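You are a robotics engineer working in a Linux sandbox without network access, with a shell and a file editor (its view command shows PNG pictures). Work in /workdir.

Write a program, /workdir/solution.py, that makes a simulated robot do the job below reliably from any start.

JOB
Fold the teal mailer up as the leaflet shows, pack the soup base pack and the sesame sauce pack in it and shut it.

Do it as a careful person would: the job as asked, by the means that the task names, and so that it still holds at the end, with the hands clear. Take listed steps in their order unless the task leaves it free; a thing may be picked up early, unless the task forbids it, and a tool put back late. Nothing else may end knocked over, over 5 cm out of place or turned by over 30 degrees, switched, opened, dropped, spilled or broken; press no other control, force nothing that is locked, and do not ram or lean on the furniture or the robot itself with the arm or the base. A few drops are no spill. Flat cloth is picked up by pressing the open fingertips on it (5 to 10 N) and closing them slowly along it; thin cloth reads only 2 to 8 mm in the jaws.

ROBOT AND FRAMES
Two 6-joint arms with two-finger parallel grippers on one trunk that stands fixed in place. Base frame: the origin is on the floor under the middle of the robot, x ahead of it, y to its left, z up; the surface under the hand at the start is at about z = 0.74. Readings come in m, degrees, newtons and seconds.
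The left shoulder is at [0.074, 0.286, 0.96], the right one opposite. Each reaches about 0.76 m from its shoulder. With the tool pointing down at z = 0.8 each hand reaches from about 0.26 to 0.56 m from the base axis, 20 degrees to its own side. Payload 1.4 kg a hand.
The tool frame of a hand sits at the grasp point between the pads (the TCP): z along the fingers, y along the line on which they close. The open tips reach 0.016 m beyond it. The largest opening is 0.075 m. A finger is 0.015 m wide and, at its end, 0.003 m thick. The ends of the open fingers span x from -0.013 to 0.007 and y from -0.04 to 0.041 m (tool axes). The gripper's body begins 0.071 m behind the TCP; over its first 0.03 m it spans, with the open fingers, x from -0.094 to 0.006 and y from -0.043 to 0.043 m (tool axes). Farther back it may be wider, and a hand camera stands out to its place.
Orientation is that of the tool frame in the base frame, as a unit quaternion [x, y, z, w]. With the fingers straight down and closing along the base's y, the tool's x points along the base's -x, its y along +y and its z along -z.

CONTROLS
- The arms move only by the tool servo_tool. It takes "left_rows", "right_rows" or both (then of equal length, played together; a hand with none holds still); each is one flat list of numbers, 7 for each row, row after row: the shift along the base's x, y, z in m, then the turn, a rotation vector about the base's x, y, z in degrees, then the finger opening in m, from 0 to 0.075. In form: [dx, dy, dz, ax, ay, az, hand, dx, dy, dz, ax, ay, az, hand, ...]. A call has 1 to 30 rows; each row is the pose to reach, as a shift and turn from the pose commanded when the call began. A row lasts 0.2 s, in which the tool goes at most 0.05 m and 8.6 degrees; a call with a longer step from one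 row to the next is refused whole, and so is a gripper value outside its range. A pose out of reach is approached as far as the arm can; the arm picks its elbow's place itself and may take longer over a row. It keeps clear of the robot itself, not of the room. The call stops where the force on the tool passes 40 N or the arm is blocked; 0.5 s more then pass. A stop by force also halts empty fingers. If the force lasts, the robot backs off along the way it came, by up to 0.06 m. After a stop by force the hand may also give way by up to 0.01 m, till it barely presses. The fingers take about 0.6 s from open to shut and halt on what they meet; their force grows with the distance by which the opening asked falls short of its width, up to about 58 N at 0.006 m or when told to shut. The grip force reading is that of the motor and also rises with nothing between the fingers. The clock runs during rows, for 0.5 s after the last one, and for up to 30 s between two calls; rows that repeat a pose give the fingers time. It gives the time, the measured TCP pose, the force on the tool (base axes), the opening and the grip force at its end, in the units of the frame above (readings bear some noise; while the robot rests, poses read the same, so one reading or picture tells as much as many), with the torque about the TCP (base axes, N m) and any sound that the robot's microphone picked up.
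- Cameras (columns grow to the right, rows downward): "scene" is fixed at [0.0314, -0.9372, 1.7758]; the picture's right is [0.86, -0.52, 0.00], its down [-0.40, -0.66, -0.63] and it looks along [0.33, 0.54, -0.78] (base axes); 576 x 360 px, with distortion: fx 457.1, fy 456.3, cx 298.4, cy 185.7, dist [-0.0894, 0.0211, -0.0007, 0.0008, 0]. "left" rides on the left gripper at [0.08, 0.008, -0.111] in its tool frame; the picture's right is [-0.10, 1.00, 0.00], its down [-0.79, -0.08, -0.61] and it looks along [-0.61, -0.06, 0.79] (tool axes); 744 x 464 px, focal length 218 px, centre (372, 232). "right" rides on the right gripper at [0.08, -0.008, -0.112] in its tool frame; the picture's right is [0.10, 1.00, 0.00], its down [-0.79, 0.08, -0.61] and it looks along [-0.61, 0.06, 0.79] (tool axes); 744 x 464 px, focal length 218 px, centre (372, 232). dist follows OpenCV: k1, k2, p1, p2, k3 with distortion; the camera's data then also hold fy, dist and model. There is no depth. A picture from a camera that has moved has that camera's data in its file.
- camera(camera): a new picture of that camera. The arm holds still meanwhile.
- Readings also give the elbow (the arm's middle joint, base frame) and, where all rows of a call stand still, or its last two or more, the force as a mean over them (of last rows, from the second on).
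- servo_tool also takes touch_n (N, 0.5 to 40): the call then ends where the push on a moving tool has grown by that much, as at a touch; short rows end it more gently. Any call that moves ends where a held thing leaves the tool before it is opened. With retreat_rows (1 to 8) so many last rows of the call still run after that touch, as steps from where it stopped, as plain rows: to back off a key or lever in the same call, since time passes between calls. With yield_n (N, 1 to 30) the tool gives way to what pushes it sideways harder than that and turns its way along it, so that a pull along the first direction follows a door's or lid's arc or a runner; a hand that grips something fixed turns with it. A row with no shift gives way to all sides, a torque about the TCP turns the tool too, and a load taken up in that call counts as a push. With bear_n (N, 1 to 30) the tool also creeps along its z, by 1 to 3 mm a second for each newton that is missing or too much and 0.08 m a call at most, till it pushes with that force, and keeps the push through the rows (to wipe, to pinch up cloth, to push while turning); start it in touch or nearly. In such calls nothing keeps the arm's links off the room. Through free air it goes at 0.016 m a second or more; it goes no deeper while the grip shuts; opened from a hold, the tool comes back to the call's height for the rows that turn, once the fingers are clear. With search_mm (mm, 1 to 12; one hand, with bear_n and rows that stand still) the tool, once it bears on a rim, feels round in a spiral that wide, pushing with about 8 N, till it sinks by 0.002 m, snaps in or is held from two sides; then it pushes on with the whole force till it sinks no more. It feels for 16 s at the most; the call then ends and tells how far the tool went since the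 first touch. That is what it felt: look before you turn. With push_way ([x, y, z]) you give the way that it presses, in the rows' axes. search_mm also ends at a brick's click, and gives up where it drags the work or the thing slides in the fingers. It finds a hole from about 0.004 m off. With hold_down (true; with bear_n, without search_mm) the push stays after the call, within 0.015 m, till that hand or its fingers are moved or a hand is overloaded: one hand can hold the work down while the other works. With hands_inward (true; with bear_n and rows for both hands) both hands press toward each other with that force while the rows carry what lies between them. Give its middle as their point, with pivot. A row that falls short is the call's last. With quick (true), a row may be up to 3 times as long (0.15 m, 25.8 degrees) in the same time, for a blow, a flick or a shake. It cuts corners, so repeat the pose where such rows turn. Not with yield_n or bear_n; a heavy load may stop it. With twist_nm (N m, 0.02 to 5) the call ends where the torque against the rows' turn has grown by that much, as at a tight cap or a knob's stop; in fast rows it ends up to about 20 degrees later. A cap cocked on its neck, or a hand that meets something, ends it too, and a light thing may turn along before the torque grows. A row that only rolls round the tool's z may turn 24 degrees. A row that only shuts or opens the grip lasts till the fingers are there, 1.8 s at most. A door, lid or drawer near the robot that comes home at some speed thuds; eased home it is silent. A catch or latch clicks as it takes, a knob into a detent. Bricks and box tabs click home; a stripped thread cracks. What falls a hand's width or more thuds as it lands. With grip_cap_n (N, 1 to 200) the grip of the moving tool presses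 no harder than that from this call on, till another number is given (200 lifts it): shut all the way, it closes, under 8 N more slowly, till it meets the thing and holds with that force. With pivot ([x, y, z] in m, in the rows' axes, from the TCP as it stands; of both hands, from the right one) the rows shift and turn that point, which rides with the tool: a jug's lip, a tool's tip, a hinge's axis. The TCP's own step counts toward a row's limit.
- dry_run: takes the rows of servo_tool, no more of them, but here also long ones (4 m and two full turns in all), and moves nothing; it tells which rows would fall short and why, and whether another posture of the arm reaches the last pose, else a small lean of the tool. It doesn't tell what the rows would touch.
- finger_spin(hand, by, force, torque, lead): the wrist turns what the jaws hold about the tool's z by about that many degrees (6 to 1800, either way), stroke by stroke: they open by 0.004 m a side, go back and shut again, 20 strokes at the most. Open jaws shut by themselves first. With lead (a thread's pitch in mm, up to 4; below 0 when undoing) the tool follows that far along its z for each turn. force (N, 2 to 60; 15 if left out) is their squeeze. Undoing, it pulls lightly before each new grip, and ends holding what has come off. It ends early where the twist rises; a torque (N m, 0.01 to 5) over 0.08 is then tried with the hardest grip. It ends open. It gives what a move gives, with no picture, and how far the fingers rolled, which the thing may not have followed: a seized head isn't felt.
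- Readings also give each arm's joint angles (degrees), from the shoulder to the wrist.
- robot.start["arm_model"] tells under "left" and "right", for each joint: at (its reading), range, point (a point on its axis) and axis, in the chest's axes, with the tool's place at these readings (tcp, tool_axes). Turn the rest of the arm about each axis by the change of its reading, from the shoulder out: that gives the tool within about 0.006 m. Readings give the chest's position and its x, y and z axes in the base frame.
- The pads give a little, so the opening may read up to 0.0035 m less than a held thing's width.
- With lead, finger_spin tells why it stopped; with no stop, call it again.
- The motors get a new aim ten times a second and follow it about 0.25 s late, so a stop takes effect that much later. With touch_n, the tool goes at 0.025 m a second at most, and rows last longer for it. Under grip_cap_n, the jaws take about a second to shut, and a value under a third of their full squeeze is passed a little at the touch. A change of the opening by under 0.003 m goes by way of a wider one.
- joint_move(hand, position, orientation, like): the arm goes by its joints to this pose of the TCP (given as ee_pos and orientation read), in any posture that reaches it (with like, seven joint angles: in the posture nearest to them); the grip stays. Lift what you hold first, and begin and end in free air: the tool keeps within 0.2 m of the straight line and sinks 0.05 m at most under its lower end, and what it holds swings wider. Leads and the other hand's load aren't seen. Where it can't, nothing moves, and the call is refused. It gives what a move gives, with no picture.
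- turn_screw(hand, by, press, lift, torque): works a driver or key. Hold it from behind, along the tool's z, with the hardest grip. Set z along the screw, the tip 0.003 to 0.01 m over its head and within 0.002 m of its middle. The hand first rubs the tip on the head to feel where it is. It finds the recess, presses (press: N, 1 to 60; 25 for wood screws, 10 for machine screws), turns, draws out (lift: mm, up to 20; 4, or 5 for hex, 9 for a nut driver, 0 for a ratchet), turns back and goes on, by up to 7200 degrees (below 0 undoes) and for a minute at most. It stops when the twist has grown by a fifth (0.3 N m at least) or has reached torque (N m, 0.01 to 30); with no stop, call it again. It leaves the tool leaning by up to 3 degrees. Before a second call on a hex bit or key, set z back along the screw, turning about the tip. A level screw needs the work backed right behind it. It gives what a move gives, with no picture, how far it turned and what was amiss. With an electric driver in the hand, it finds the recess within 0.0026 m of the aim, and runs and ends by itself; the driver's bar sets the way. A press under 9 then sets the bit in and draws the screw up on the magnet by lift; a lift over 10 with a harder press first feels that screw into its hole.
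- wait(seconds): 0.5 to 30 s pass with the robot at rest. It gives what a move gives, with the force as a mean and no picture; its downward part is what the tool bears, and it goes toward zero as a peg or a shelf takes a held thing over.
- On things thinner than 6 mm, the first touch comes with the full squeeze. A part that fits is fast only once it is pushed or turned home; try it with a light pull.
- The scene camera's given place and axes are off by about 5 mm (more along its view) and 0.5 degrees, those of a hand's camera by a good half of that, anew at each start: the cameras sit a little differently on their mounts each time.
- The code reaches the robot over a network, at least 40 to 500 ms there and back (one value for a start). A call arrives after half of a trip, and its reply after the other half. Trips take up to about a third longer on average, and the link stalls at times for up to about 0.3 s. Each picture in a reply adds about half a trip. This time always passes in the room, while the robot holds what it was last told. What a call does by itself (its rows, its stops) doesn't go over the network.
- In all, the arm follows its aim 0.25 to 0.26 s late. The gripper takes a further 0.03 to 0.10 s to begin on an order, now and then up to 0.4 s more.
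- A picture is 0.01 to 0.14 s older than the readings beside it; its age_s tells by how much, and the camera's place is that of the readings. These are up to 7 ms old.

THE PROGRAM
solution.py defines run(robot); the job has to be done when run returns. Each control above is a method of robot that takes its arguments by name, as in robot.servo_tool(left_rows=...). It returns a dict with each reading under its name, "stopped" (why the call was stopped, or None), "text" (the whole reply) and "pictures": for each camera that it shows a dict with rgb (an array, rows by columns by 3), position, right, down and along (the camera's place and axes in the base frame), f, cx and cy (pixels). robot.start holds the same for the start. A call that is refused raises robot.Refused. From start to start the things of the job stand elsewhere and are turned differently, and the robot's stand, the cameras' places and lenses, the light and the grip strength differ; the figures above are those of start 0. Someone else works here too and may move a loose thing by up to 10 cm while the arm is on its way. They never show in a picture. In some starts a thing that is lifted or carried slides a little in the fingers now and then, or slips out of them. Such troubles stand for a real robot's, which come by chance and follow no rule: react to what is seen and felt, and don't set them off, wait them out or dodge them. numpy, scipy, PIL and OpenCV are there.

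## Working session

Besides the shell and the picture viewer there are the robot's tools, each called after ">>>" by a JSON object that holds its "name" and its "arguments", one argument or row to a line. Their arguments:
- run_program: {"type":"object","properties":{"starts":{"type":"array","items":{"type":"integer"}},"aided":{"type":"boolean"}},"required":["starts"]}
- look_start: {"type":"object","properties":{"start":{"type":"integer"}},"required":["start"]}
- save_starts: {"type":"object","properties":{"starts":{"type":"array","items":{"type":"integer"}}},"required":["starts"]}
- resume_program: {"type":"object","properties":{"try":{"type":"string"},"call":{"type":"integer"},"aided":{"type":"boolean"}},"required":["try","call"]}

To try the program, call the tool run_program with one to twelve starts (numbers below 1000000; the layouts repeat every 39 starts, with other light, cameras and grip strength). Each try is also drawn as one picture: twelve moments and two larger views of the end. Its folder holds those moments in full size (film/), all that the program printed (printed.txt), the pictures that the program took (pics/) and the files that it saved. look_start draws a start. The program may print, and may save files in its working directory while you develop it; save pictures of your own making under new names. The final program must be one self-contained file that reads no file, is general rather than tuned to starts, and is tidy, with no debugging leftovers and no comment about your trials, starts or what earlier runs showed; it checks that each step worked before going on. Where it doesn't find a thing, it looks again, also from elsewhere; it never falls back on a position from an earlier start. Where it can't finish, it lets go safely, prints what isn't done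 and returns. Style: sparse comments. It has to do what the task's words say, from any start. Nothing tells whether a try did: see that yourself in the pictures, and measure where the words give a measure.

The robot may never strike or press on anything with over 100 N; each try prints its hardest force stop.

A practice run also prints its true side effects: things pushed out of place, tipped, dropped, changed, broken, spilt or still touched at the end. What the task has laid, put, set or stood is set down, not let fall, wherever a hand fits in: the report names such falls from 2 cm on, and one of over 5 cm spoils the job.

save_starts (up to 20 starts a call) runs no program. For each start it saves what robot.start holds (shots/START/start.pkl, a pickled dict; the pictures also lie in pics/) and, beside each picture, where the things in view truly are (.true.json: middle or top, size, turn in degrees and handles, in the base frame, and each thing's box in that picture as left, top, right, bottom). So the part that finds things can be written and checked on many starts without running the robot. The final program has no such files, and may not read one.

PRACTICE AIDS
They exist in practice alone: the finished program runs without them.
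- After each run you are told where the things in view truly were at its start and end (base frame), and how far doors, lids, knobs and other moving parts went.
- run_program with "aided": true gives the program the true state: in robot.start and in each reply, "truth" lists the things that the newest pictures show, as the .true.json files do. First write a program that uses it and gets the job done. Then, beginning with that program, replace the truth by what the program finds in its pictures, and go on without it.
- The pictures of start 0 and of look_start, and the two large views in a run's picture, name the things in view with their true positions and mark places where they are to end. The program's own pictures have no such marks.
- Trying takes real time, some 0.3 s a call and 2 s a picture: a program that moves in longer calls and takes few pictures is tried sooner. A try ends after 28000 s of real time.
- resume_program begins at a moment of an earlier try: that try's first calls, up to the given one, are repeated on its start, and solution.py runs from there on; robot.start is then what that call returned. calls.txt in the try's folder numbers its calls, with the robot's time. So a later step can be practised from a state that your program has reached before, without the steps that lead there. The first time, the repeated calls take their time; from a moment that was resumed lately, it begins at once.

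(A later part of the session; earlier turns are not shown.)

>>> {"name": "run_program", "arguments": {
  "starts": [126,128,132,150,146,123,117,120,138,155,131,144],
  "aided": true
}}

```text
start 126: the program ran to its end; ended at 1422 s after 659 calls; force stops 0; side effects: none; picture: runs/079_start126/film.png
truly, at the start (base frame, m): teal mailer middle [0.4, -0.104, 0.741], turned -22.0 degrees; soup base pack middle [0.268, 0.076, 0.748], turned 109.0 degrees; teal mailer inside top [0.401, -0.101, 0.743], turned -22.0 degrees; sesame sauce pack middle [0.441, 0.189, 0.748], turned -17.0 degrees; teal mailer front wall middle [0.37, -0.179, 0.741], turned to 0.0 degrees (shut 90.0, open 0.0); teal mailer left front ear middle [0.27, -0.138, 0.741], turned to -0.0 degrees (shut 90.0, open 0.0); teal mailer right front ear middle [0.47, -0.218, 0.741], turned to -0.0 degrees (shut 90.0, open 0.0); teal mailer left outer wall middle [0.29, -0.06, 0.741], turned to -0.0 degrees (shut 90.0, open 0.0); teal mailer left wall top middle [0.26, -0.048, 0.741], turned to -0.0 degrees (shut 90.0, open 0.0); teal mailer right outer wall middle [0.509, -0.149, 0.741], turned to -0.0 degrees (shut 90.0, open 0.0); teal mailer back wall middle [0.43, -0.029, 0.741], turned to -0.0 degrees (shut 90.0, open 0.0); teal mailer left inner wall middle [0.23, -0.036, 0.741], turned to -0.0 degrees (shut 90.0, open 0.0); teal mailer right wall top middle [0.54, -0.161, 0.741], turned to -0.0 degrees (shut 90.0, open 0.0); teal mailer left back ear middle [0.33, 0.01, 0.741], turned to 0.0 degrees (shut 90.0, open 0.0); teal mailer right back ear middle [0.529, -0.071, 0.741], turned to 0.0 degrees (shut 90.0, open 0.0); teal mailer right inner wall middle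 [0.569, -0.173, 0.741], turned to -0.0 degrees (shut 90.0, open 0.0)
truly, at the end (base frame, m): teal mailer middle [0.42, -0.041, 0.741], turned -95.0 degrees; teal mailer right wall top middle [0.413, -0.126, 0.801], turned to 80.8 degrees (shut 90.0, open 0.0); teal mailer left wall top middle [0.427, 0.044, 0.801], turned to 81.0 degrees (shut 90.0, open 0.0); teal mailer right front ear middle [0.38, -0.123, 0.772], turned to 89.4 degrees (shut 90.0, open 0.0); teal mailer left front ear middle [0.395, 0.047, 0.772], turned to 89.4 degrees (shut 90.0, open 0.0); teal mailer right lid wing middle [0.414, -0.118, 0.777], turned to 89.0 degrees (shut 90.0, open 0.0); teal mailer right inner wall middle [0.413, -0.122, 0.773], turned to 98.4 degrees (shut 90.0, open 0.0); teal mailer right outer wall middle [0.412, -0.129, 0.771], turned to 89.6 degrees (shut 90.0, open 0.0); teal mailer left lid wing middle [0.428, 0.036, 0.777], turned to 89.0 degrees (shut 90.0, open 0.0); teal mailer left inner wall middle [0.427, 0.04, 0.773], turned to 98.2 degrees (shut 90.0, open 0.0); teal mailer left outer wall middle [0.427, 0.047, 0.771], turned to 89.6 degrees (shut 90.0, open 0.0); teal mailer lid middle [0.42, -0.041, 0.798], turned to 91.4 degrees (shut 90.0, open 0.0); teal mailer front wall middle [0.365, -0.036, 0.77], turned to 82.9 degrees (shut 90.0, open 0.0); teal mailer tuck flap middle [0.371, -0.037, 0.77], turned to 88.0 degrees (shut 90.0, open 0.0); teal mailer back wall middle [0.47, -0.045, 0.771], turned to 91.3 degrees (shut 90.0, open 0.0); leaflet middle [0.742, -0.02, 0.873], turned -86.0 degrees
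truly, parts that move: teal mailer front wall turns from 90 (shut) to 0 (open) degrees: 0 at the start, -0.1 to 142.6 on the way, 82.9 at the end; teal mailer left front ear turns from 90 (shut) to 0 (open) degrees: -0 at the start, -12.8 to 147.1 on the way, 89.4 at the end; teal mailer right front ear turns from 90 (shut) to 0 (open) degrees: -0 at the start, -12.8 to 149.5 on the way, 89.4 at the end; teal mailer left outer wall turns from 90 (shut) to 0 (open) degrees: -0 at the start, -0.1 to 90.4 on the way, 89.6 at the end; teal mailer left wall top turns from 90 (shut) to 0 (open) degrees: -0 at the start, -0.2 to 98 on the way, 81 at the end; teal mailer right outer wall turns from 90 (shut) to 0 (open) degrees: -0 at the start, -0 to 90.4 on the way, 89.6 at the end; teal mailer back wall turns from 90 (shut) to 0 (open) degrees: -0 at the start, -0 to 91.3 on the way, 91.3 at the end; teal mailer left inner wall turns from 90 (shut) to 0 (open) degrees: -0 at the start, -0 to 107.9 on the way, 98.2 at the end

start 128: the program ran to its end; ended at 1216 s after 597 calls; force stops 0; side effects: none; picture: runs/079_start128/film.png
truly, at the start (base frame, m): teal mailer middle [0.357, -0.139, 0.741], turned 179.0 degrees; soup base pack middle [0.253, 0.03, 0.748], turned 7.0 degrees; teal mailer inside top [0.357, -0.143, 0.743], turned 179.0 degrees; sesame sauce pack middle [0.548, 0.082, 0.748], turned 137.0 degrees; teal mailer back wall middle [0.355, -0.22, 0.741], turned to -0.0 degrees (shut 90.0, open 0.0); teal mailer lid middle [0.353, -0.299, 0.741], turned to -0.0 degrees (shut 90.0, open 0.0); teal mailer right back ear middle [0.248, -0.216, 0.741], turned to 0.0 degrees (shut 90.0, open 0.0); teal mailer right lid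 wing middle [0.255, -0.297, 0.741], turned to 0.0 degrees (shut 90.0, open 0.0); teal mailer right outer wall middle [0.239, -0.136, 0.741], turned to -0.0 degrees (shut 90.0, open 0.0); teal mailer tuck flap middle [0.351, -0.375, 0.741], turned to -0.0 degrees (shut 90.0, open 0.0); teal mailer left lid wing middle [0.452, -0.302, 0.741], turned to 0.0 degrees (shut 90.0, open 0.0); teal mailer left back ear middle [0.463, -0.221, 0.741], turned to 0.0 degrees (shut 90.0, open 0.0); teal mailer right wall top middle [0.207, -0.135, 0.741], turned to -0.0 degrees (shut 90.0, open 0.0); teal mailer right inner wall middle [0.175, -0.134, 0.741], turned to -0.0 degrees (shut 90.0, open 0.0); teal mailer front wall middle [0.359, -0.058, 0.741], turned to 0.0 degrees (shut 90.0, open 0.0); teal mailer left outer wall middle [0.475, -0.142, 0.741], turned to -0.0 degrees (shut 90.0, open 0.0)
truly, at the end (base frame, m): teal mailer right wall top middle [0.417, -0.126, 0.801], turned to 79.2 degrees (shut 90.0, open 0.0); teal mailer left wall top middle [0.427, 0.044, 0.801], turned to 80.1 degrees (shut 90.0, open 0.0); teal mailer left front ear middle [0.394, 0.046, 0.772], turned to 89.7 degrees (shut 90.0, open 0.0); teal mailer right front ear middle [0.384, -0.124, 0.772], turned to 89.5 degrees (shut 90.0, open 0.0); teal mailer right lid wing middle [0.418, -0.118, 0.777], turned to 90.4 degrees (shut 90.0, open 0.0); teal mailer right inner wall middle [0.417, -0.122, 0.773], turned to 100.0 degrees (shut 90.0, open 0.0); teal mailer right outer wall middle [0.416, -0.13, 0.771], turned to 89.6 degrees (shut 90.0, open 0.0); teal mailer left lid wing middle [0.428, 0.036, 0.777], turned to 89.3 degrees (shut 90.0, open 0.0); teal mailer left inner wall middle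 [0.427, 0.04, 0.773], turned to 99.1 degrees (shut 90.0, open 0.0); teal mailer left outer wall middle [0.427, 0.047, 0.771], turned to 89.6 degrees (shut 90.0, open 0.0); teal mailer lid middle [0.422, -0.041, 0.798], turned to 91.4 degrees (shut 90.0, open 0.0); teal mailer front wall middle [0.367, -0.038, 0.77], turned to 82.2 degrees (shut 90.0, open 0.0); teal mailer tuck flap middle [0.373, -0.038, 0.77], turned to 88.0 degrees (shut 90.0, open 0.0); teal mailer back wall middle [0.473, -0.044, 0.771], turned to 91.3 degrees (shut 90.0, open 0.0); leaflet middle [0.743, -0.176, 0.873], turned -98.0 degrees
truly, parts that move: teal mailer back wall turns from 90 (shut) to 0 (open) degrees: -0 at the start, -0 to 91.3 on the way, 91.3 at the end; teal mailer lid turns from 90 (shut) to 0 (open) degrees: -0 at the start, -1.5 to 91.4 on the way, 91.4 at the end; teal mailer right back ear turns from 90 (shut) to 0 (open) degrees: 0 at the start, -1 to 143.5 on the way, 89.5 at the end; teal mailer right lid wing turns from 90 (shut) to 0 (open) degrees: 0 at the start, 0 to 153.7 on the way, 90.4 at the end; teal mailer right outer wall turns from 90 (shut) to 0 (open) degrees: -0 at the start, -0 to 90.4 on the way, 89.6 at the end; teal mailer tuck flap turns from 90 (shut) to 0 (open) degrees: -0 at the start, -0.2 to 124.2 on the way, 88 at the end; teal mailer left lid wing turns from 90 (shut) to 0 (open) degrees: 0 at the start, -0.3 to 149.9 on the way, 89.3 at the end; teal mailer left back ear turns from 90 (shut) to 0 (open) degrees: 0 at the start, -4.3 to 139 on the way, 89.4 at the end

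start 132: the program ran to its end; ended at 1263 s after 659 calls; force stops 0; side effects: none; picture: runs/079_start132/film.png
truly, at the start (base frame, m): teal mailer middle [0.532, -0.122, 0.741], turned 142.0 degrees; soup base pack middle [0.653, 0.161, 0.748], turned 113.0 degrees; teal mailer inside top [0.53, -0.126, 0.743], turned 142.0 degrees; sesame sauce pack middle [0.493, 0.174, 0.748], turned 97.0 degrees; teal mailer tuck flap middle [0.388, -0.309, 0.741], turned to -0.0 degrees (shut 90.0, open 0.0); teal mailer lid middle [0.434, -0.249, 0.741], turned to -0.0 degrees (shut 90.0, open 0.0); teal mailer right lid wing middle [0.356, -0.189, 0.741], turned to 0.0 degrees (shut 90.0, open 0.0); teal mailer left lid wing middle [0.512, -0.31, 0.741], turned to 0.0 degrees (shut 90.0, open 0.0); red t-shirt middle [0.49, -0.708, 0.766], its own corners (two of the hem, then the upper outer ends) [[0.435, -0.731, 0.746], [0.461, -0.684, 0.742], [0.5, -0.742, 0.741], [0.489, -0.562, 0.747]], the middle of its top edge [0.53, -0.67, 0.742], 20% lying open; teal mailer back wall middle [0.483, -0.187, 0.741], turned to -0.0 degrees (shut 90.0, open 0.0); teal mailer right back ear middle [0.398, -0.12, 0.741], turned to 0.0 degrees (shut 90.0, open 0.0); teal mailer left back ear middle [0.569, -0.251, 0.741], turned to 0.0 degrees (shut 90.0, open 0.0)
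truly, at the end (base frame, m): teal mailer middle [0.427, -0.039, 0.741], turned -94.0 degrees; teal mailer right wall top middle [0.42, -0.124, 0.801], turned to 79.9 degrees (shut 90.0, open 0.0); teal mailer left wall top middle [0.433, 0.046, 0.801], turned to 81.2 degrees (shut 90.0, open 0.0); teal mailer left front ear middle [0.401, 0.048, 0.772], turned to 89.4 degrees (shut 90.0, open 0.0); teal mailer right front ear middle [0.388, -0.122, 0.772], turned to 89.4 degrees (shut 90.0, open 0.0); teal mailer left lid wing middle [0.433, 0.038, 0.777], turned to 89.0 degrees (shut 90.0, open 0.0); teal mailer right lid wing middle [0.422, -0.116, 0.777], turned to 90.0 degrees (shut 90.0, open 0.0); teal mailer left inner wall middle [0.433, 0.042, 0.773], turned to 98.0 degrees (shut 90.0, open 0.0); teal mailer right inner wall middle [0.42, -0.121, 0.773], turned to 99.3 degrees (shut 90.0, open 0.0); teal mailer left outer wall middle [0.433, 0.049, 0.771], turned to 89.6 degrees (shut 90.0, open 0.0); teal mailer right outer wall middle [0.42, -0.128, 0.771], turned to 89.6 degrees (shut 90.0, open 0.0); teal mailer lid middle [0.427, -0.039, 0.798], turned to 91.4 degrees (shut 90.0, open 0.0); teal mailer front wall middle [0.372, -0.035, 0.77], turned to 83.4 degrees (shut 90.0, open 0.0); teal mailer tuck flap middle [0.378, -0.036, 0.77], turned to 88.0 degrees (shut 90.0, open 0.0); teal mailer back wall middle [0.477, -0.043, 0.771], turned to 91.3 degrees (shut 90.0, open 0.0)
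truly, parts that move: teal mailer tuck flap turns from 90 (shut) to 0 (open) degrees: -0 at the start, -0.2 to 126.2 on the way, 88 at the end; teal mailer lid turns from 90 (shut) to 0 (open) degrees: -0 at the start, -0.6 to 91.4 on the way, 91.4 at the end; teal mailer right lid wing turns from 90 (shut) to 0 (open) degrees: 0 at the start, 0 to 151.4 on the way, 90 at the end; teal mailer left lid wing turns from 90 (shut) to 0 (open) degrees: 0 at the start, 0 to 149.8 on the way, 89 at the end; teal mailer back wall turns from 90 (shut) to 0 (open) degrees: -0 at the start, -0.1 to 91.3 on the way, 91.3 at the end; teal mailer right back ear turns from 90 (shut) to 0 (open) degrees: 0 at the start, -1.1 to 142.3 on the way, 89.5 at the end; teal mailer left back ear turns from 90 (shut) to 0 (open) degrees: 0 at the start, -4.2 to 141.5 on the way, 89.5 at the end; teal mailer right inner wall turns from 90 (shut) to 0 (open) degrees: -0 at the start, -0 to 109.5 on the way, 99.3 at the end

start 150: the program ran to its end; ended at 1264 s after 686 calls; force stops 0; side effects: none; picture: runs/079_start150/film.png
truly, at the start (base frame, m): teal mailer middle [0.262, -0.098, 0.741], turned -123.0 degrees; soup base pack middle [0.263, 0.189, 0.748], turned -10.0 degrees; teal mailer inside top [0.265, -0.1, 0.743], turned -123.0 degrees; sesame sauce pack middle [0.471, 0.162, 0.748], turned -120.0 degrees; teal mailer back wall middle [0.33, -0.142, 0.741], turned to -0.0 degrees (shut 90.0, open 0.0); teal mailer lid middle [0.397, -0.185, 0.741], turned to -0.0 degrees (shut 90.0, open 0.0); teal mailer left back ear middle [0.387, -0.051, 0.741], turned to 0.0 degrees (shut 90.0, open 0.0); teal mailer right back ear middle [0.271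, -0.232, 0.741], turned to 0.0 degrees (shut 90.0, open 0.0); teal mailer left outer wall middle [0.326, 0.001, 0.741], turned to -0.0 degrees (shut 90.0, open 0.0); teal mailer right outer wall middle [0.198, -0.198, 0.741], turned to -0.0 degrees (shut 90.0, open 0.0); teal mailer front wall middle [0.194, -0.055, 0.741], turned to 0.0 degrees (shut 90.0, open 0.0); teal mailer left lid wing middle [0.45, -0.102, 0.741], turned to 0.0 degrees (shut 90.0, open 0.0); teal mailer right lid wing middle [0.344, -0.268, 0.741], turned to 0.0 degrees (shut 90.0, open 0.0); teal mailer left wall top middle [0.343, 0.029, 0.741], turned to -0.0 degrees (shut 90.0, open 0.0); teal mailer right wall top middle [0.181, -0.225, 0.741], turned to -0.0 degrees (shut 90.0, open 0.0); teal mailer left front ear middle [0.253, 0.035, 0.741], turned to -0.0 degrees (shut 90.0, open 0.0)
truly, at the end (base frame, m): teal mailer middle [0.413, -0.041, 0.741], turned -96.0 degrees; teal mailer right wall top middle [0.404, -0.126, 0.801], turned to 81.3 degrees (shut 90.0, open 0.0); teal mailer left wall top middle [0.422, 0.044, 0.801], turned to 81.7 degrees (shut 90.0, open 0.0); teal mailer left front ear middle [0.389, 0.047, 0.772], turned to 89.5 degrees (shut 90.0, open 0.0); teal mailer right front ear middle [0.371, -0.122, 0.772], turned to 89.4 degrees (shut 90.0, open 0.0); teal mailer right lid wing middle [0.406, -0.117, 0.777], turned to 90.3 degrees (shut 90.0, open 0.0); teal mailer left lid wing middle [0.422, 0.036, 0.777], turned to 90.0 degrees (shut 90.0, open 0.0); teal mailer right outer wall middle [0.404, -0.129, 0.771], turned to 89.6 degrees (shut 90.0, open 0.0); teal mailer right inner wall middle [0.404, -0.122, 0.773], turned to 97.9 degrees (shut 90.0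, open 0.0); teal mailer left inner wall middle [0.422, 0.04, 0.773], turned to 97.5 degrees (shut 90.0, open 0.0); teal mailer left outer wall middle [0.422, 0.047, 0.771], turned to 89.6 degrees (shut 90.0, open 0.0); teal mailer lid middle [0.413, -0.041, 0.798], turned to 91.4 degrees (shut 90.0, open 0.0); teal mailer front wall middle [0.358, -0.035, 0.77], turned to 82.5 degrees (shut 90.0, open 0.0); teal mailer tuck flap middle [0.364, -0.036, 0.77], turned to 88.0 degrees (shut 90.0, open 0.0); teal mailer back wall middle [0.464, -0.046, 0.771], turned to 91.3 degrees (shut 90.0, open 0.0); leaflet middle [0.71, -0.079, 0.873], turned -87.0 degrees
truly, parts that move: teal mailer back wall turns from 90 (shut) to 0 (open) degrees: -0 at the start, -0.1 to 91.3 on the way, 91.3 at the end; teal mailer lid turns from 90 (shut) to 0 (open) degrees: -0 at the start, -2.1 to 91.4 on the way, 91.4 at the end; teal mailer left back ear turns from 90 (shut) to 0 (open) degrees: 0 at the start, -4 to 142.7 on the way, 89.4 at the end; teal mailer right back ear turns from 90 (shut) to 0 (open) degrees: 0 at the start, -1.1 to 147.5 on the way, 89.4 at the end; teal mailer left outer wall turns from 90 (shut) to 0 (open) degrees: -0 at the start, -0.2 to 90.4 on the way, 89.6 at the end; teal mailer right outer wall turns from 90 (shut) to 0 (open) degrees: -0 at the start, -0 to 90.4 on the way, 89.6 at the end; teal mailer front wall turns from 90 (shut) to 0 (open) degrees: 0 at the start, 0 to 141.5 on the way, 82.5 at the end; teal mailer left lid wing turns from 90 (shut) to 0 (open) degrees: 0 at the start, -1.8 to 152.4 on the way, 90 at the end

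start 146: the program ran to its end; ended at 1320 s after 720 calls; force stops 0; side effects: none; picture: runs/079_start146/film.png
truly, at the start (base frame, m): teal mailer middle [0.414, -0.173, 0.741], turned -129.0 degrees; soup base pack middle [0.439, 0.144, 0.748], turned -66.0 degrees; teal mailer inside top [0.417, -0.176, 0.743], turned -129.0 degrees; sesame sauce pack middle [0.589, 0.162, 0.748], turned 160.0 degrees; teal mailer right front ear middle [0.285, -0.206, 0.741], turned to -0.0 degrees (shut 90.0, open 0.0); teal mailer right outer wall middle [0.34, -0.265, 0.741], turned to -0.0 degrees (shut 90.0, open 0.0); teal mailer right wall top middle [0.319, -0.29, 0.741], turned to -0.0 degrees (shut 90.0, open 0.0); teal mailer front wall middle [0.352, -0.122, 0.741], turned to 0.0 degrees (shut 90.0, open 0.0); teal mailer right inner wall middle [0.299, -0.315, 0.741], turned to -0.0 degrees (shut 90.0, open 0.0); teal mailer right back ear middle [0.408, -0.307, 0.741], turned to 0.0 degrees (shut 90.0, open 0.0); teal mailer back wall middle [0.477, -0.224, 0.741], turned to -0.0 degrees (shut 90.0, open 0.0); teal mailer left front ear middle [0.42, -0.039, 0.741], turned to -0.0 degrees (shut 90.0, open 0.0); teal mailer left outer wall middle [0.489, -0.082, 0.741], turned to -0.0 degrees (shut 90.0, open 0.0); teal mailer right lid wing middle [0.477, -0.351, 0.741], turned to 0.0 degrees (shut 90.0, open 0.0); teal mailer lid middle [0.539, -0.274, 0.741], turned to -0.0 degrees (shut 90.0, open 0.0); teal mailer left back ear middle [0.544, -0.14, 0.741], turned to 0.0 degrees (shut 90.0, open 0.0)
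truly, at the end (base frame, m): teal mailer middle [0.417, -0.037, 0.741], turned -94.0 degrees; teal mailer right wall top middle [0.411, -0.122, 0.801], turned to 81.3 degrees (shut 90.0, open 0.0); teal mailer left wall top middle [0.424, 0.048, 0.801], turned to 80.5 degrees (shut 90.0, open 0.0); teal mailer left front ear middle [0.391, 0.05, 0.772], turned to 89.4 degrees (shut 90.0, open 0.0); teal mailer right front ear middle [0.378, -0.12, 0.772], turned to 89.7 degrees (shut 90.0, open 0.0); teal mailer left lid wing middle [0.425, 0.04, 0.777], turned to 89.0 degrees (shut 90.0, open 0.0); teal mailer right lid wing middle [0.412, -0.115, 0.777], turned to 89.0 degrees (shut 90.0, open 0.0); teal mailer left inner wall middle [0.424, 0.044, 0.773], turned to 98.7 degrees (shut 90.0, open 0.0); teal mailer left outer wall middle [0.424, 0.051, 0.771], turned to 89.6 degrees (shut 90.0, open 0.0); teal mailer right outer wall middle [0.41, -0.126, 0.771], turned to 89.6 degrees (shut 90.0, open 0.0); teal mailer right inner wall middle [0.411, -0.119, 0.773], turned to 97.9 degrees (shut 90.0, open 0.0); teal mailer lid middle [0.418, -0.037, 0.798], turned to 91.3 degrees (shut 90.0, open 0.0); teal mailer front wall middle [0.362, -0.033, 0.77], turned to 82.4 degrees (shut 90.0, open 0.0); teal mailer tuck flap middle [0.369, -0.034, 0.77], turned to 88.0 degrees (shut 90.0, open 0.0); teal mailer back wall middle [0.468, -0.041, 0.771], turned to 91.3 degrees (shut 90.0, open 0.0)
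truly, parts that move: teal mailer right front ear turns from 90 (shut) to 0 (open) degrees: -0 at the start, -11.3 to 148.6 on the way, 89.7 at the end; teal mailer right outer wall turns from 90 (shut) to 0 (open) degrees: -0 at the start, -0 to 90.4 on the way, 89.6 at the end; teal mailer right wall top turns from 90 (shut) to 0 (open) degrees: -0 at the start, -0 to 96.5 on the way, 81.3 at the end; teal mailer front wall turns from 90 (shut) to 0 (open) degrees: 0 at the start, -0.1 to 141.9 on the way, 82.4 at the end; teal mailer right inner wall turns from 90 (shut) to 0 (open) degrees: -0 at the start, -0 to 109.5 on the way, 97.9 at the end; teal mailer right back ear turns from 90 (shut) to 0 (open) degrees: 0 at the start, -1 to 142.8 on the way, 89.4 at the end; teal mailer back wall turns from 90 (shut) to 0 (open) degrees: -0 at the start, -0 to 91.3 on the way, 91.3 at the end; teal mailer left front ear turns from 90 (shut) to 0 (open) degrees: -0 at the start, -11.3 to 148 on the way, 89.4 at the end

start 123: the program ran to its end; ended at 1360 s after 624 calls; force stops 0; side effects: none; picture: runs/079_start123/film.png
truly, at the start (base frame, m): teal mailer middle [0.313, -0.185, 0.741], turned -74.0 degrees; soup base pack middle [0.422, 0.045, 0.748], turned 79.0 degrees; teal mailer inside top [0.317, -0.183, 0.743], turned -74.0 degrees; sesame sauce pack middle [0.531, 0.128, 0.748], turned 175.0 degrees; teal mailer right outer wall middle [0.346, -0.298, 0.741], turned to -0.0 degrees (shut 90.0, open 0.0); teal mailer right wall top middle [0.355, -0.329, 0.741], turned to -0.0 degrees (shut 90.0, open 0.0); teal mailer right back ear middle [0.42, -0.265, 0.741], turned to 0.0 degrees (shut 90.0, open 0.0); teal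 mailer right front ear middle [0.267, -0.31, 0.741], turned to -0.0 degrees (shut 90.0, open 0.0); teal mailer back wall middle [0.391, -0.162, 0.741], turned to -0.0 degrees (shut 90.0, open 0.0); teal mailer right inner wall middle [0.364, -0.36, 0.741], turned to -0.0 degrees (shut 90.0, open 0.0); teal mailer front wall middle [0.236, -0.207, 0.741], turned to 0.0 degrees (shut 90.0, open 0.0); teal mailer right lid wing middle [0.495, -0.234, 0.741], turned to 0.0 degrees (shut 90.0, open 0.0); teal mailer lid middle [0.467, -0.14, 0.741], turned to -0.0 degrees (shut 90.0, open 0.0); teal mailer left outer wall middle [0.28, -0.071, 0.741], turned to -0.0 degrees (shut 90.0, open 0.0); teal mailer left back ear middle [0.36, -0.059, 0.741], turned to 0.0 degrees (shut 90.0, open 0.0); teal mailer left front ear middle [0.207, -0.104, 0.741], turned to -0.0 degrees (shut 90.0, open 0.0)
truly, at the end (base frame, m): teal mailer middle [0.421, -0.032, 0.741], turned -90.0 degrees; teal mailer right wall top middle [0.421, -0.117, 0.801], turned to 79.5 degrees (shut 90.0, open 0.0); teal mailer left wall top middle [0.421, 0.053, 0.801], turned to 80.5 degrees (shut 90.0, open 0.0); teal mailer right front ear middle [0.388, -0.117, 0.772], turned to 89.4 degrees (shut 90.0, open 0.0); teal mailer left front ear middle [0.388, 0.053, 0.772], turned to 89.4 degrees (shut 90.0, open 0.0); teal mailer right lid wing middle [0.422, -0.109, 0.777], turned to 89.0 degrees (shut 90.0, open 0.0); teal mailer left lid wing middle [0.422, 0.045, 0.777], turned to 89.0 degrees (shut 90.0, open 0.0); teal mailer right inner wall middle [0.421, -0.113, 0.773], turned to 99.7 degrees (shut 90.0, open 0.0); teal mailer right outer wall middle [0.421, -0.12, 0.771], turned to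 89.6 degrees (shut 90.0, open 0.0); teal mailer left inner wall middle [0.421, 0.049, 0.773], turned to 98.7 degrees (shut 90.0, open 0.0); teal mailer left outer wall middle [0.421, 0.057, 0.771], turned to 89.6 degrees (shut 90.0, open 0.0); teal mailer lid middle [0.421, -0.032, 0.798], turned to 91.4 degrees (shut 90.0, open 0.0); teal mailer front wall middle [0.365, -0.032, 0.77], turned to 82.4 degrees (shut 90.0, open 0.0); teal mailer tuck flap middle [0.372, -0.032, 0.77], turned to 88.0 degrees (shut 90.0, open 0.0); teal mailer back wall middle [0.471, -0.032, 0.771], turned to 91.3 degrees (shut 90.0, open 0.0); leaflet middle [0.716, -0.15, 0.873], turned -80.0 degrees
truly, parts that move: teal mailer right outer wall turns from 90 (shut) to 0 (open) degrees: -0 at the start, -0 to 90.4 on the way, 89.6 at the end; teal mailer right wall top turns from 90 (shut) to 0 (open) degrees: -0 at the start, -0 to 97.4 on the way, 79.5 at the end; teal mailer right back ear turns from 90 (shut) to 0 (open) degrees: 0 at the start, -1 to 142.9 on the way, 89.5 at the end; teal mailer right front ear turns from 90 (shut) to 0 (open) degrees: -0 at the start, -11.6 to 150.2 on the way, 89.4 at the end; teal mailer back wall turns from 90 (shut) to 0 (open) degrees: -0 at the start, -0 to 91.3 on the way, 91.3 at the end; teal mailer right inner wall turns from 90 (shut) to 0 (open) degrees: -0 at the start, -0 to 111.5 on the way, 99.7 at the end; teal mailer front wall turns from 90 (shut) to 0 (open) degrees: 0 at the start, 0 to 142 on the way, 82.4 at the end; teal mailer right lid wing turns from 90 (shut) to 0 (open) degrees: 0 at the start, 0 to 155 on the way, 89 at the end

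start 117: the program ran to its end; ended at 1207 s after 605 calls; force stops 0; side effects: none; picture: runs/079_start117/film.png
truly, at the start (base frame, m): teal mailer middle [0.447, -0.212, 0.741], turned 158.0 degrees; soup base pack middle [0.338, 0.011, 0.748], turned 11.0 degrees; teal mailer inside top [0.445, -0.215, 0.743], turned 158.0 degrees; sesame sauce pack middle [0.47, -0.014, 0.748], turned -37.0 degrees; teal mailer right back ear middle [0.317, -0.245, 0.741], turned to 0.0 degrees (shut 90.0, open 0.0); teal mailer right lid wing middle [0.295, -0.323, 0.741], turned to 0.0 degrees (shut 90.0, open 0.0); teal mailer back wall middle [0.416, -0.287, 0.741], turned to -0.0 degrees (shut 90.0, open 0.0); teal mailer lid middle [0.386, -0.36, 0.741], turned to -0.0 degrees (shut 90.0, open 0.0); teal mailer right outer wall middle [0.338, -0.167, 0.741], turned to -0.0 degrees (shut 90.0, open 0.0); teal mailer right wall top middle [0.307, -0.155, 0.741], turned to -0.0 degrees (shut 90.0, open 0.0); teal mailer right inner wall middle [0.278, -0.143, 0.741], turned to -0.0 degrees (shut 90.0, open 0.0); teal mailer tuck flap middle [0.358, -0.43, 0.741], turned to -0.0 degrees (shut 90.0, open 0.0); teal mailer left back ear middle [0.516, -0.326, 0.741], turned to 0.0 degrees (shut 90.0, open 0.0); teal mailer left lid wing middle [0.478, -0.397, 0.741], turned to 0.0 degrees (shut 90.0, open 0.0); teal mailer right front ear middle [0.377, -0.097, 0.741], turned to -0.0 degrees (shut 90.0, open 0.0); teal mailer front wall middle [0.477, -0.137, 0.741], turned to 0.0 degrees (shut 90.0, open 0.0)
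truly, at the end (base frame, m): teal mailer middle [0.425, -0.047, 0.741], turned -95.0 degrees; teal mailer right wall top middle [0.418, -0.132, 0.801], turned to 80.4 degrees (shut 90.0, open 0.0); teal mailer left wall top middle [0.431, 0.038, 0.801], turned to 81.7 degrees (shut 90.0, open 0.0); teal mailer left front ear middle [0.399, 0.041, 0.772], turned to 89.4 degrees (shut 90.0, open 0.0); teal mailer right front ear middle [0.386, -0.129, 0.772], turned to 89.4 degrees (shut 90.0, open 0.0); teal mailer right lid wing middle [0.42, -0.124, 0.777], turned to 89.0 degrees (shut 90.0, open 0.0); teal mailer left lid wing middle [0.432, 0.03, 0.777], turned to 89.0 degrees (shut 90.0, open 0.0); teal mailer right inner wall middle [0.418, -0.128, 0.773], turned to 98.8 degrees (shut 90.0, open 0.0); teal mailer right outer wall middle [0.418, -0.135, 0.771], turned to 89.6 degrees (shut 90.0, open 0.0); teal mailer left inner wall middle [0.431, 0.034, 0.773], turned to 97.5 degrees (shut 90.0, open 0.0); teal mailer left outer wall middle [0.432, 0.042, 0.771], turned to 89.6 degrees (shut 90.0, open 0.0); teal mailer lid middle [0.425, -0.047, 0.798], turned to 91.4 degrees (shut 90.0, open 0.0); teal mailer front wall middle [0.37, -0.042, 0.77], turned to 83.2 degrees (shut 90.0, open 0.0); teal mailer tuck flap middle [0.376, -0.043, 0.77], turned to 88.0 degrees (shut 90.0, open 0.0); teal mailer back wall middle [0.475, -0.051, 0.771], turned to 91.3 degrees (shut 90.0, open 0.0); leaflet middle [0.773, -0.249, 0.873], turned -83.0 degrees
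truly, parts that move: teal mailer right back ear turns from 90 (shut) to 0 (open) degrees: 0 at the start, -1.3 to 142 on the way, 89.5 at the end; teal mailer right lid wing turns from 90 (shut) to 0 (open) degrees: 0 at the start, 0 to 150.1 on the way, 89 at the end; teal mailer back wall turns from 90 (shut) to 0 (open) degrees: -0 at the start, -0 to 91.3 on the way, 91.3 at the end; teal mailer lid turns from 90 (shut) to 0 (open) degrees: -0 at the start, -0.5 to 91.4 on the way, 91.4 at the end; teal mailer right outer wall turns from 90 (shut) to 0 (open) degrees: -0 at the start, -0 to 90.4 on the way, 89.6 at the end; teal mailer right wall top turns from 90 (shut) to 0 (open) degrees: -0 at the start, -0 to 96.1 on the way, 80.4 at the end; teal mailer right inner wall turns from 90 (shut) to 0 (open) degrees: -0 at the start, -0 to 109.2 on the way, 98.8 at the end; teal mailer tuck flap turns from 90 (shut) to 0 (open) degrees: -0 at the start, -0.1 to 124.1 on the way, 88 at the end

start 120: the program ran to its end; ended at 1379 s after 654 calls; force stops 0; side effects: none; picture: runs/079_start120/film.png
truly, at the start (base frame, m): teal mailer middle [0.537, -0.151, 0.741], turned 57.0 degrees; soup base pack middle [0.312, 0.169, 0.748], turned -25.0 degrees; teal mailer inside top [0.533, -0.149, 0.743], turned 57.0 degrees; sesame sauce pack middle [0.606, 0.153, 0.748], turned -172.0 degrees; teal mailer left lid wing middle [0.348, -0.146, 0.741], turned to 0.0 degrees (shut 90.0, open 0.0); teal mailer left back ear middle [0.411, -0.198, 0.741], turned to 0.0 degrees (shut 90.0, open 0.0); teal mailer lid middle [0.402, -0.063, 0.741], turned to -0.0 degrees (shut 90.0, open 0.0); teal mailer back wall middle [0.469, -0.107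, 0.741], turned to -0.0 degrees (shut 90.0, open 0.0); teal mailer left outer wall middle [0.472, -0.25, 0.741], turned to -0.0 degrees (shut 90.0, open 0.0); teal mailer left wall top middle [0.454, -0.277, 0.741], turned to -0.0 degrees (shut 90.0, open 0.0); teal mailer tuck flap middle [0.339, -0.022, 0.741], turned to -0.0 degrees (shut 90.0, open 0.0); teal mailer left inner wall middle [0.437, -0.304, 0.741], turned to -0.0 degrees (shut 90.0, open 0.0); teal mailer right lid wing middle [0.456, 0.019, 0.741], turned to 0.0 degrees (shut 90.0, open 0.0); teal mailer left front ear middle [0.545, -0.285, 0.741], turned to -0.0 degrees (shut 90.0, open 0.0); teal mailer right back ear middle [0.529, -0.018, 0.741], turned to 0.0 degrees (shut 90.0, open 0.0); teal mailer front wall middle [0.604, -0.195, 0.741], turned to 0.0 degrees (shut 90.0, open 0.0)
truly, at the end (base frame, m): teal mailer middle [0.42, -0.048, 0.741], turned -97.0 degrees; teal mailer right wall top middle [0.409, -0.133, 0.801], turned to 79.0 degrees (shut 90.0, open 0.0); teal mailer left wall top middle [0.43, 0.036, 0.801], turned to 81.4 degrees (shut 90.0, open 0.0); teal mailer left front ear middle [0.398, 0.04, 0.772], turned to 89.7 degrees (shut 90.0, open 0.0); teal mailer right front ear middle [0.376, -0.129, 0.772], turned to 89.4 degrees (shut 90.0, open 0.0); teal mailer right lid wing middle [0.411, -0.125, 0.777], turned to 90.7 degrees (shut 90.0, open 0.0); teal mailer right inner wall middle [0.409, -0.129, 0.773], turned to 100.2 degrees (shut 90.0, open 0.0); teal mailer right outer wall middle [0.408, -0.136, 0.771], turned to 89.6 degrees (shut 90.0, open 0.0); teal mailer left lid wing middle [0.431, 0.028, 0.777], turned to 89.0 degrees (shut 90.0, open 0.0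); teal mailer left inner wall middle [0.43, 0.032, 0.773], turned to 97.8 degrees (shut 90.0, open 0.0); teal mailer left outer wall middle [0.431, 0.039, 0.771], turned to 89.6 degrees (shut 90.0, open 0.0); teal mailer lid middle [0.42, -0.048, 0.798], turned to 91.4 degrees (shut 90.0, open 0.0); teal mailer front wall middle [0.365, -0.041, 0.77], turned to 82.3 degrees (shut 90.0, open 0.0); teal mailer tuck flap middle [0.371, -0.042, 0.77], turned to 88.0 degrees (shut 90.0, open 0.0); teal mailer back wall middle [0.47, -0.055, 0.771], turned to 91.3 degrees (shut 90.0, open 0.0)
truly, parts that move: teal mailer left lid wing turns from 90 (shut) to 0 (open) degrees: 0 at the start, 0 to 145.4 on the way, 89 at the end; teal mailer left back ear turns from 90 (shut) to 0 (open) degrees: 0 at the start, -4.8 to 143.1 on the way, 89.5 at the end; teal mailer lid turns from 90 (shut) to 0 (open) degrees: -0 at the start, -0.6 to 91.4 on the way, 91.4 at the end; teal mailer back wall turns from 90 (shut) to 0 (open) degrees: -0 at the start, -0.1 to 91.3 on the way, 91.3 at the end; teal mailer left outer wall turns from 90 (shut) to 0 (open) degrees: -0 at the start, -0 to 90.4 on the way, 89.6 at the end; teal mailer left wall top turns from 90 (shut) to 0 (open) degrees: -0 at the start, -0.2 to 97.4 on the way, 81.4 at the end; teal mailer tuck flap turns from 90 (shut) to 0 (open) degrees: -0 at the start, -0 to 123.4 on the way, 88 at the end; teal mailer left inner wall turns from 90 (shut) to 0 (open) degrees: -0 at the start, -0 to 108.5 on the way, 97.8 at the end

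start 138: the program ran to its end; ended at 1287 s after 584 calls; force stops 0; side effects: none; picture: runs/079_start138/film.png
truly, at the start (base frame, m): teal mailer middle [0.43, -0.1, 0.741], turned -101.0 degrees; soup base pack middle [0.344, 0.087, 0.748], turned -11.0 degrees; teal mailer inside top [0.434, -0.101, 0.743], turned -101.0 degrees; sesame sauce pack middle [0.596, 0.026, 0.748], turned 10.0 degrees; teal mailer right front ear middle [0.331, -0.19, 0.741], turned to -0.0 degrees (shut 90.0, open 0.0); teal mailer front wall middle [0.351, -0.084, 0.741], turned to 0.0 degrees (shut 90.0, open 0.0); teal mailer right outer wall middle [0.407, -0.216, 0.741], turned to -0.0 degrees (shut 90.0, open 0.0); teal mailer right wall top middle [0.401, -0.248, 0.741], turned to -0.0 degrees (shut 90.0, open 0.0); teal mailer left front ear middle [0.373, 0.021, 0.741], turned to -0.0 degrees (shut 90.0, open 0.0); teal mailer right inner wall middle [0.395, -0.279, 0.741], turned to -0.0 degrees (shut 90.0, open 0.0); teal mailer right back ear middle [0.487, -0.221, 0.741], turned to 0.0 degrees (shut 90.0, open 0.0); teal mailer left wall top middle [0.46, 0.048, 0.741], turned to -0.0 degrees (shut 90.0, open 0.0); teal mailer left inner wall middle [0.466, 0.079, 0.741], turned to -0.0 degrees (shut 90.0, open 0.0); teal mailer left outer wall middle [0.453, 0.016, 0.741], turned to -0.0 degrees (shut 90.0, open 0.0); teal mailer back wall middle [0.51, -0.116, 0.741], turned to -0.0 degrees (shut 90.0, open 0.0); teal mailer right lid wing middle [0.569, -0.228, 0.741], turned to 0.0 degrees (shut 90.0, open 0.0)
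truly, at the end (base frame, m): teal mailer right wall top middle [0.413, -0.127, 0.801], turned to 80.1 degrees (shut 90.0, open 0.0); teal mailer left wall top middle [0.429, 0.043, 0.801], turned to 79.7 degrees (shut 90.0, open 0.0); teal mailer left front ear middle [0.397, 0.046, 0.772], turned to 89.4 degrees (shut 90.0, open 0.0); teal mailer right front ear middle [0.38, -0.123, 0.772], turned to 89.4 degrees (shut 90.0, open 0.0); teal mailer right lid wing middle [0.414, -0.119, 0.777], turned to 89.0 degrees (shut 90.0, open 0.0); teal mailer right inner wall middle [0.413, -0.123, 0.773], turned to 99.1 degrees (shut 90.0, open 0.0); teal mailer right outer wall middle [0.412, -0.13, 0.771], turned to 89.6 degrees (shut 90.0, open 0.0); teal mailer left lid wing middle [0.429, 0.035, 0.777], turned to 89.9 degrees (shut 90.0, open 0.0); teal mailer left inner wall middle [0.429, 0.039, 0.773], turned to 99.5 degrees (shut 90.0, open 0.0); teal mailer left outer wall middle [0.429, 0.046, 0.771], turned to 89.6 degrees (shut 90.0, open 0.0); teal mailer lid middle [0.421, -0.042, 0.798], turned to 91.4 degrees (shut 90.0, open 0.0); teal mailer front wall middle [0.366, -0.036, 0.771], turned to 83.5 degrees (shut 90.0, open 0.0); teal mailer tuck flap middle [0.372, -0.037, 0.77], turned to 88.0 degrees (shut 90.0, open 0.0); teal mailer back wall middle [0.471, -0.047, 0.771], turned to 91.3 degrees (shut 90.0, open 0.0)
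truly, parts that move: teal mailer right front ear turns from 90 (shut) to 0 (open) degrees: -0 at the start, -11.6 to 147.1 on the way, 89.4 at the end; teal mailer front wall turns from 90 (shut) to 0 (open) degrees: 0 at the start, 0 to 142 on the way, 83.5 at the end; teal mailer right outer wall turns from 90 (shut) to 0 (open) degrees: -0 at the start, -0 to 90.4 on the way, 89.6 at the end; teal mailer right wall top turns from 90 (shut) to 0 (open) degrees: -0 at the start, -0 to 96.7 on the way, 80.1 at the end; teal mailer left front ear turns from 90 (shut) to 0 (open) degrees: -0 at the start, -11.6 to 146.5 on the way, 89.4 at the end; teal mailer right inner wall turns from 90 (shut) to 0 (open) degrees: -0 at the start, -0 to 110.3 on the way, 99.1 at the end; teal mailer right back ear turns from 90 (shut) to 0 (open) degrees: 0 at the start, -1.1 to 150.2 on the way, 89.5 at the end; teal mailer left wall top turns from 90 (shut) to 0 (open) degrees: -0 at the start, -0.3 to 96.4 on the way, 79.7 at the end

start 155: the program ran to its end; ended at 1162 s after 600 calls; force stops 0; side effects: none; picture: runs/079_start155/film.png
truly, at the start (base frame, m): teal mailer middle [0.376, -0.141, 0.741], turned -92.0 degrees; soup base pack middle [0.367, 0.159, 0.748], turned 19.0 degrees; teal mailer inside top [0.38, -0.141, 0.743], turned -92.0 degrees; sesame sauce pack middle [0.517, 0.159, 0.748], turned 48.0 degrees; teal mailer front wall middle [0.295, -0.137, 0.741], turned to 0.0 degrees (shut 90.0, open 0.0); teal mailer left front ear middle [0.301, -0.03, 0.741], turned to -0.0 degrees (shut 90.0, open 0.0); teal mailer left outer wall middle [0.381, -0.023, 0.741], turned to -0.0 degrees (shut 90.0, open 0.0); teal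 mailer right front ear middle [0.292, -0.245, 0.741], turned to -0.0 degrees (shut 90.0, open 0.0); teal mailer right outer wall middle [0.371, -0.259, 0.741], turned to -0.0 degrees (shut 90.0, open 0.0); teal mailer left wall top middle [0.382, 0.01, 0.741], turned to -0.0 degrees (shut 90.0, open 0.0); teal mailer back wall middle [0.457, -0.144, 0.741], turned to -0.0 degrees (shut 90.0, open 0.0); teal mailer left back ear middle [0.46, -0.036, 0.741], turned to 0.0 degrees (shut 90.0, open 0.0); teal mailer left inner wall middle [0.383, 0.042, 0.741], turned to -0.0 degrees (shut 90.0, open 0.0); teal mailer right wall top middle [0.37, -0.291, 0.741], turned to -0.0 degrees (shut 90.0, open 0.0); teal mailer right back ear middle [0.451, -0.251, 0.741], turned to 0.0 degrees (shut 90.0, open 0.0); teal mailer right inner wall middle [0.368, -0.323, 0.741], turned to -0.0 degrees (shut 90.0, open 0.0)
truly, at the end (base frame, m): teal mailer middle [0.428, -0.046, 0.741], turned -97.0 degrees; teal mailer right wall top middle [0.419, -0.131, 0.801], turned to 79.6 degrees (shut 90.0, open 0.0); teal mailer left wall top middle [0.438, 0.039, 0.801], turned to 79.6 degrees (shut 90.0, open 0.0); teal mailer left front ear middle [0.406, 0.042, 0.772], turned to 89.4 degrees (shut 90.0, open 0.0); teal mailer right front ear middle [0.386, -0.127, 0.772], turned to 89.4 degrees (shut 90.0, open 0.0); teal mailer right lid wing middle [0.421, -0.122, 0.777], turned to 91.1 degrees (shut 90.0, open 0.0); teal mailer left lid wing middle [0.438, 0.031, 0.777], turned to 89.0 degrees (shut 90.0, open 0.0); teal mailer right inner wall middle [0.419, -0.127, 0.773], turned to 99.6 degrees (shut 90.0, open 0.0); teal mailer right outer wall middle [0.418, -0.134,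 0.771], turned to 89.6 degrees (shut 90.0, open 0.0); teal mailer left inner wall middle [0.438, 0.035, 0.773], turned to 99.6 degrees (shut 90.0, open 0.0); teal mailer left outer wall middle [0.438, 0.042, 0.771], turned to 89.6 degrees (shut 90.0, open 0.0); teal mailer lid middle [0.429, -0.046, 0.798], turned to 91.4 degrees (shut 90.0, open 0.0); teal mailer front wall middle [0.374, -0.04, 0.77], turned to 82.9 degrees (shut 90.0, open 0.0); teal mailer tuck flap middle [0.38, -0.04, 0.77], turned to 88.0 degrees (shut 90.0, open 0.0); teal mailer back wall middle [0.479, -0.052, 0.771], turned to 91.3 degrees (shut 90.0, open 0.0); leaflet middle [0.796, 0.05, 0.873], turned -89.0 degrees
truly, parts that move: teal mailer front wall turns from 90 (shut) to 0 (open) degrees: 0 at the start, -0.1 to 141.5 on the way, 82.9 at the end; teal mailer left front ear turns from 90 (shut) to 0 (open) degrees: -0 at the start, -10.4 to 147.9 on the way, 89.4 at the end; teal mailer left outer wall turns from 90 (shut) to 0 (open) degrees: -0 at the start, -0 to 90.4 on the way, 89.6 at the end; teal mailer right front ear turns from 90 (shut) to 0 (open) degrees: -0 at the start, -10.4 to 149.4 on the way, 89.4 at the end; teal mailer right outer wall turns from 90 (shut) to 0 (open) degrees: -0 at the start, -0 to 90.4 on the way, 89.6 at the end; teal mailer left wall top turns from 90 (shut) to 0 (open) degrees: -0 at the start, -0.2 to 97.2 on the way, 79.6 at the end; teal mailer back wall turns from 90 (shut) to 0 (open) degrees: -0 at the start, -0 to 91.3 on the way, 91.3 at the end; teal mailer left back ear turns from 90 (shut) to 0 (open) degrees: 0 at the start, -4.4 to 144.4 on the way, 89.5 at the end

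start 131: the program ran to its end; ended at 1289 s after 670 calls; force stops 0; side effects: none; picture: runs/079_start131/film.png
truly, at the start (base frame, m): teal mailer middle [0.342, -0.126, 0.741], turned -67.0 degrees; soup base pack middle [0.349, 0.14, 0.748], turned -9.0 degrees; teal mailer inside top [0.345, -0.124, 0.743], turned -67.0 degrees; sesame sauce pack middle [0.649, 0.102, 0.748], turned 94.0 degrees; teal mailer right front ear middle [0.31, -0.256, 0.741], turned to -0.0 degrees (shut 90.0, open 0.0); teal mailer right outer wall middle [0.387, -0.235, 0.741], turned to -0.0 degrees (shut 90.0, open 0.0); teal mailer front wall middle [0.267, -0.157, 0.741], turned to 0.0 degrees (shut 90.0, open 0.0); teal mailer right wall top middle [0.4, -0.265, 0.741], turned to -0.0 degrees (shut 90.0, open 0.0); teal mailer right inner wall middle [0.413, -0.294, 0.741], turned to -0.0 degrees (shut 90.0, open 0.0); teal mailer right back ear middle [0.457, -0.194, 0.741], turned to 0.0 degrees (shut 90.0, open 0.0); teal mailer back wall middle [0.416, -0.094, 0.741], turned to -0.0 degrees (shut 90.0, open 0.0); teal mailer left front ear middle [0.227, -0.058, 0.741], turned to -0.0 degrees (shut 90.0, open 0.0); teal mailer left outer wall middle [0.296, -0.017, 0.741], turned to -0.0 degrees (shut 90.0, open 0.0); teal mailer right lid wing middle [0.528, -0.154, 0.741], turned to 0.0 degrees (shut 90.0, open 0.0); teal mailer lid middle [0.489, -0.064, 0.741], turned to -0.0 degrees (shut 90.0, open 0.0); teal mailer left back ear middle [0.373, 0.004, 0.741], turned to 0.0 degrees (shut 90.0, open 0.0)
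truly, at the end (base frame, m): teal mailer middle [0.434, -0.033, 0.741], turned -90.0 degrees; soup base pack middle [0.434, -0.031, 0.751], turned -90.0 degrees; sesame sauce pack middle [0.431, -0.035, 0.768], turned -90.0 degrees; teal mailer right lid wing middle [0.431, -0.11, 0.814], turned to 90.8 degrees (shut 90.0, open 0.0); teal mailer left lid wing middle [0.432, 0.044, 0.814], turned to 88.2 degrees (shut 90.0, open 0.0); teal mailer tuck flap middle [0.384, -0.033, 0.847], turned to 71.7 degrees (shut 90.0, open 0.0); teal mailer right wall top middle [0.434, -0.119, 0.801], turned to 80.0 degrees (shut 90.0, open 0.0); teal mailer left wall top middle [0.434, 0.052, 0.801], turned to 79.0 degrees (shut 90.0, open 0.0); teal mailer lid middle [0.445, -0.033, 0.831], turned to 51.4 degrees (shut 90.0, open 0.0); teal mailer right outer wall middle [0.434, -0.122, 0.771], turned to 89.6 degrees (shut 90.0, open 0.0); teal mailer left outer wall middle [0.434, 0.055, 0.771], turned to 89.6 degrees (shut 90.0, open 0.0); teal mailer front wall middle [0.383, -0.033, 0.771], turned to 91.3 degrees (shut 90.0, open 0.0); leaflet middle [0.782, -0.179, 0.873], turned -88.0 degrees
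truly, parts that move: teal mailer right front ear turns from 90 (shut) to 0 (open) degrees: -0 at the start, -8.4 to 145.8 on the way, 89.5 at the end; teal mailer right outer wall turns from 90 (shut) to 0 (open) degrees: -0 at the start, -0 to 90.4 on the way, 89.6 at the end; teal mailer front wall turns from 90 (shut) to 0 (open) degrees: 0 at the start, 0 to 140.5 on the way, 91.3 at the end; teal mailer right wall top turns from 90 (shut) to 0 (open) degrees: -0 at the start, -0.1 to 94.4 on the way, 80 at the end; teal mailer right inner wall turns from 90 (shut) to 0 (open) degrees: -0 at the start, -0 to 105.6 on the way, 99.2 at the end; teal mailer right back ear turns from 90 (shut) to 0 (open) degrees: 0 at the start, -1 to 147.6 on the way, 89.5 at the end; teal mailer back wall turns from 90 (shut) to 0 (open) degrees: -0 at the start, -0 to 91.3 on the way, 90.9 at the end; teal mailer left front ear turns from 90 (shut) to 0 (open) degrees: -0 at the start, -8.4 to 145.9 on the way, 89.5 at the end

start 144: the program ran to its end; ended at 1201 s after 599 calls; force stops 0; side effects: none; picture: runs/079_start144/film.png
truly, at the start (base frame, m): teal mailer middle [0.444, -0.275, 0.741], turned -93.0 degrees; soup base pack middle [0.353, 0.013, 0.748], turned 18.0 degrees; teal mailer inside top [0.448, -0.275, 0.743], turned -93.0 degrees; sesame sauce pack middle [0.55, 0.011, 0.748], turned 158.0 degrees; teal mailer front wall middle [0.364, -0.271, 0.741], turned to 0.0 degrees (shut 90.0, open 0.0); teal mailer right front ear middle [0.36, -0.378, 0.741], turned to -0.0 degrees (shut 90.0, open 0.0); teal mailer left front ear middle [0.37, -0.164, 0.741], turned to -0.0 degrees (shut 90.0, open 0.0); teal mailer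 right outer wall middle [0.439, -0.393, 0.741], turned to -0.0 degrees (shut 90.0, open 0.0); teal mailer left outer wall middle [0.45, -0.157, 0.741], turned to -0.0 degrees (shut 90.0, open 0.0); teal mailer right wall top middle [0.437, -0.426, 0.741], turned to -0.0 degrees (shut 90.0, open 0.0); teal mailer back wall middle [0.525, -0.279, 0.741], turned to -0.0 degrees (shut 90.0, open 0.0); teal mailer left wall top middle [0.452, -0.124, 0.741], turned to -0.0 degrees (shut 90.0, open 0.0); teal mailer right inner wall middle [0.436, -0.457, 0.741], turned to -0.0 degrees (shut 90.0, open 0.0); teal mailer right back ear middle [0.519, -0.386, 0.741], turned to 0.0 degrees (shut 90.0, open 0.0); teal mailer left inner wall middle [0.453, -0.092, 0.741], turned to -0.0 degrees (shut 90.0, open 0.0); teal mailer left back ear middle [0.529, -0.171, 0.741], turned to 0.0 degrees (shut 90.0, open 0.0)
truly, at the end (base frame, m): teal mailer right wall top middle [0.411, -0.131, 0.801], turned to 79.8 degrees (shut 90.0, open 0.0); teal mailer left wall top middle [0.425, 0.039, 0.801], turned to 80.5 degrees (shut 90.0, open 0.0); teal mailer right front ear middle [0.379, -0.128, 0.772], turned to 89.4 degrees (shut 90.0, open 0.0); teal mailer left front ear middle [0.392, 0.041, 0.772], turned to 89.4 degrees (shut 90.0, open 0.0); teal mailer right lid wing middle [0.413, -0.123, 0.777], turned to 90.9 degrees (shut 90.0, open 0.0); teal mailer right inner wall middle [0.411, -0.127, 0.773], turned to 99.4 degrees (shut 90.0, open 0.0); teal mailer right outer wall middle [0.411, -0.134, 0.771], turned to 89.6 degrees (shut 90.0, open 0.0); teal mailer left lid wing middle [0.425, 0.031, 0.777], turned to 89.0 degrees (shut 90.0, open 0.0); teal mailer left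 inner wall middle [0.424, 0.035, 0.773], turned to 98.7 degrees (shut 90.0, open 0.0); teal mailer left outer wall middle [0.425, 0.042, 0.771], turned to 89.6 degrees (shut 90.0, open 0.0); teal mailer lid middle [0.418, -0.046, 0.798], turned to 91.4 degrees (shut 90.0, open 0.0); teal mailer front wall middle [0.363, -0.042, 0.77], turned to 83.3 degrees (shut 90.0, open 0.0); teal mailer tuck flap middle [0.369, -0.042, 0.77], turned to 88.0 degrees (shut 90.0, open 0.0); teal mailer back wall middle [0.468, -0.05, 0.771], turned to 91.3 degrees (shut 90.0, open 0.0)
truly, parts that move: teal mailer front wall turns from 90 (shut) to 0 (open) degrees: 0 at the start, -0.1 to 141.5 on the way, 83.3 at the end; teal mailer right front ear turns from 90 (shut) to 0 (open) degrees: -0 at the start, -10.4 to 148.4 on the way, 89.4 at the end; teal mailer left front ear turns from 90 (shut) to 0 (open) degrees: -0 at the start, -10.4 to 146.9 on the way, 89.4 at the end; teal mailer right outer wall turns from 90 (shut) to 0 (open) degrees: -0 at the start, -0.2 to 90.4 on the way, 89.6 at the end; teal mailer left outer wall turns from 90 (shut) to 0 (open) degrees: -0 at the start, -0 to 90.4 on the way, 89.6 at the end; teal mailer right wall top turns from 90 (shut) to 0 (open) degrees: -0 at the start, -0 to 96.2 on the way, 79.8 at the end; teal mailer back wall turns from 90 (shut) to 0 (open) degrees: -0 at the start, -0 to 91.3 on the way, 91.3 at the end; teal mailer left wall top turns from 90 (shut) to 0 (open) degrees: -0 at the start, -0.3 to 97.4 on the way, 80.5 at the end
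```

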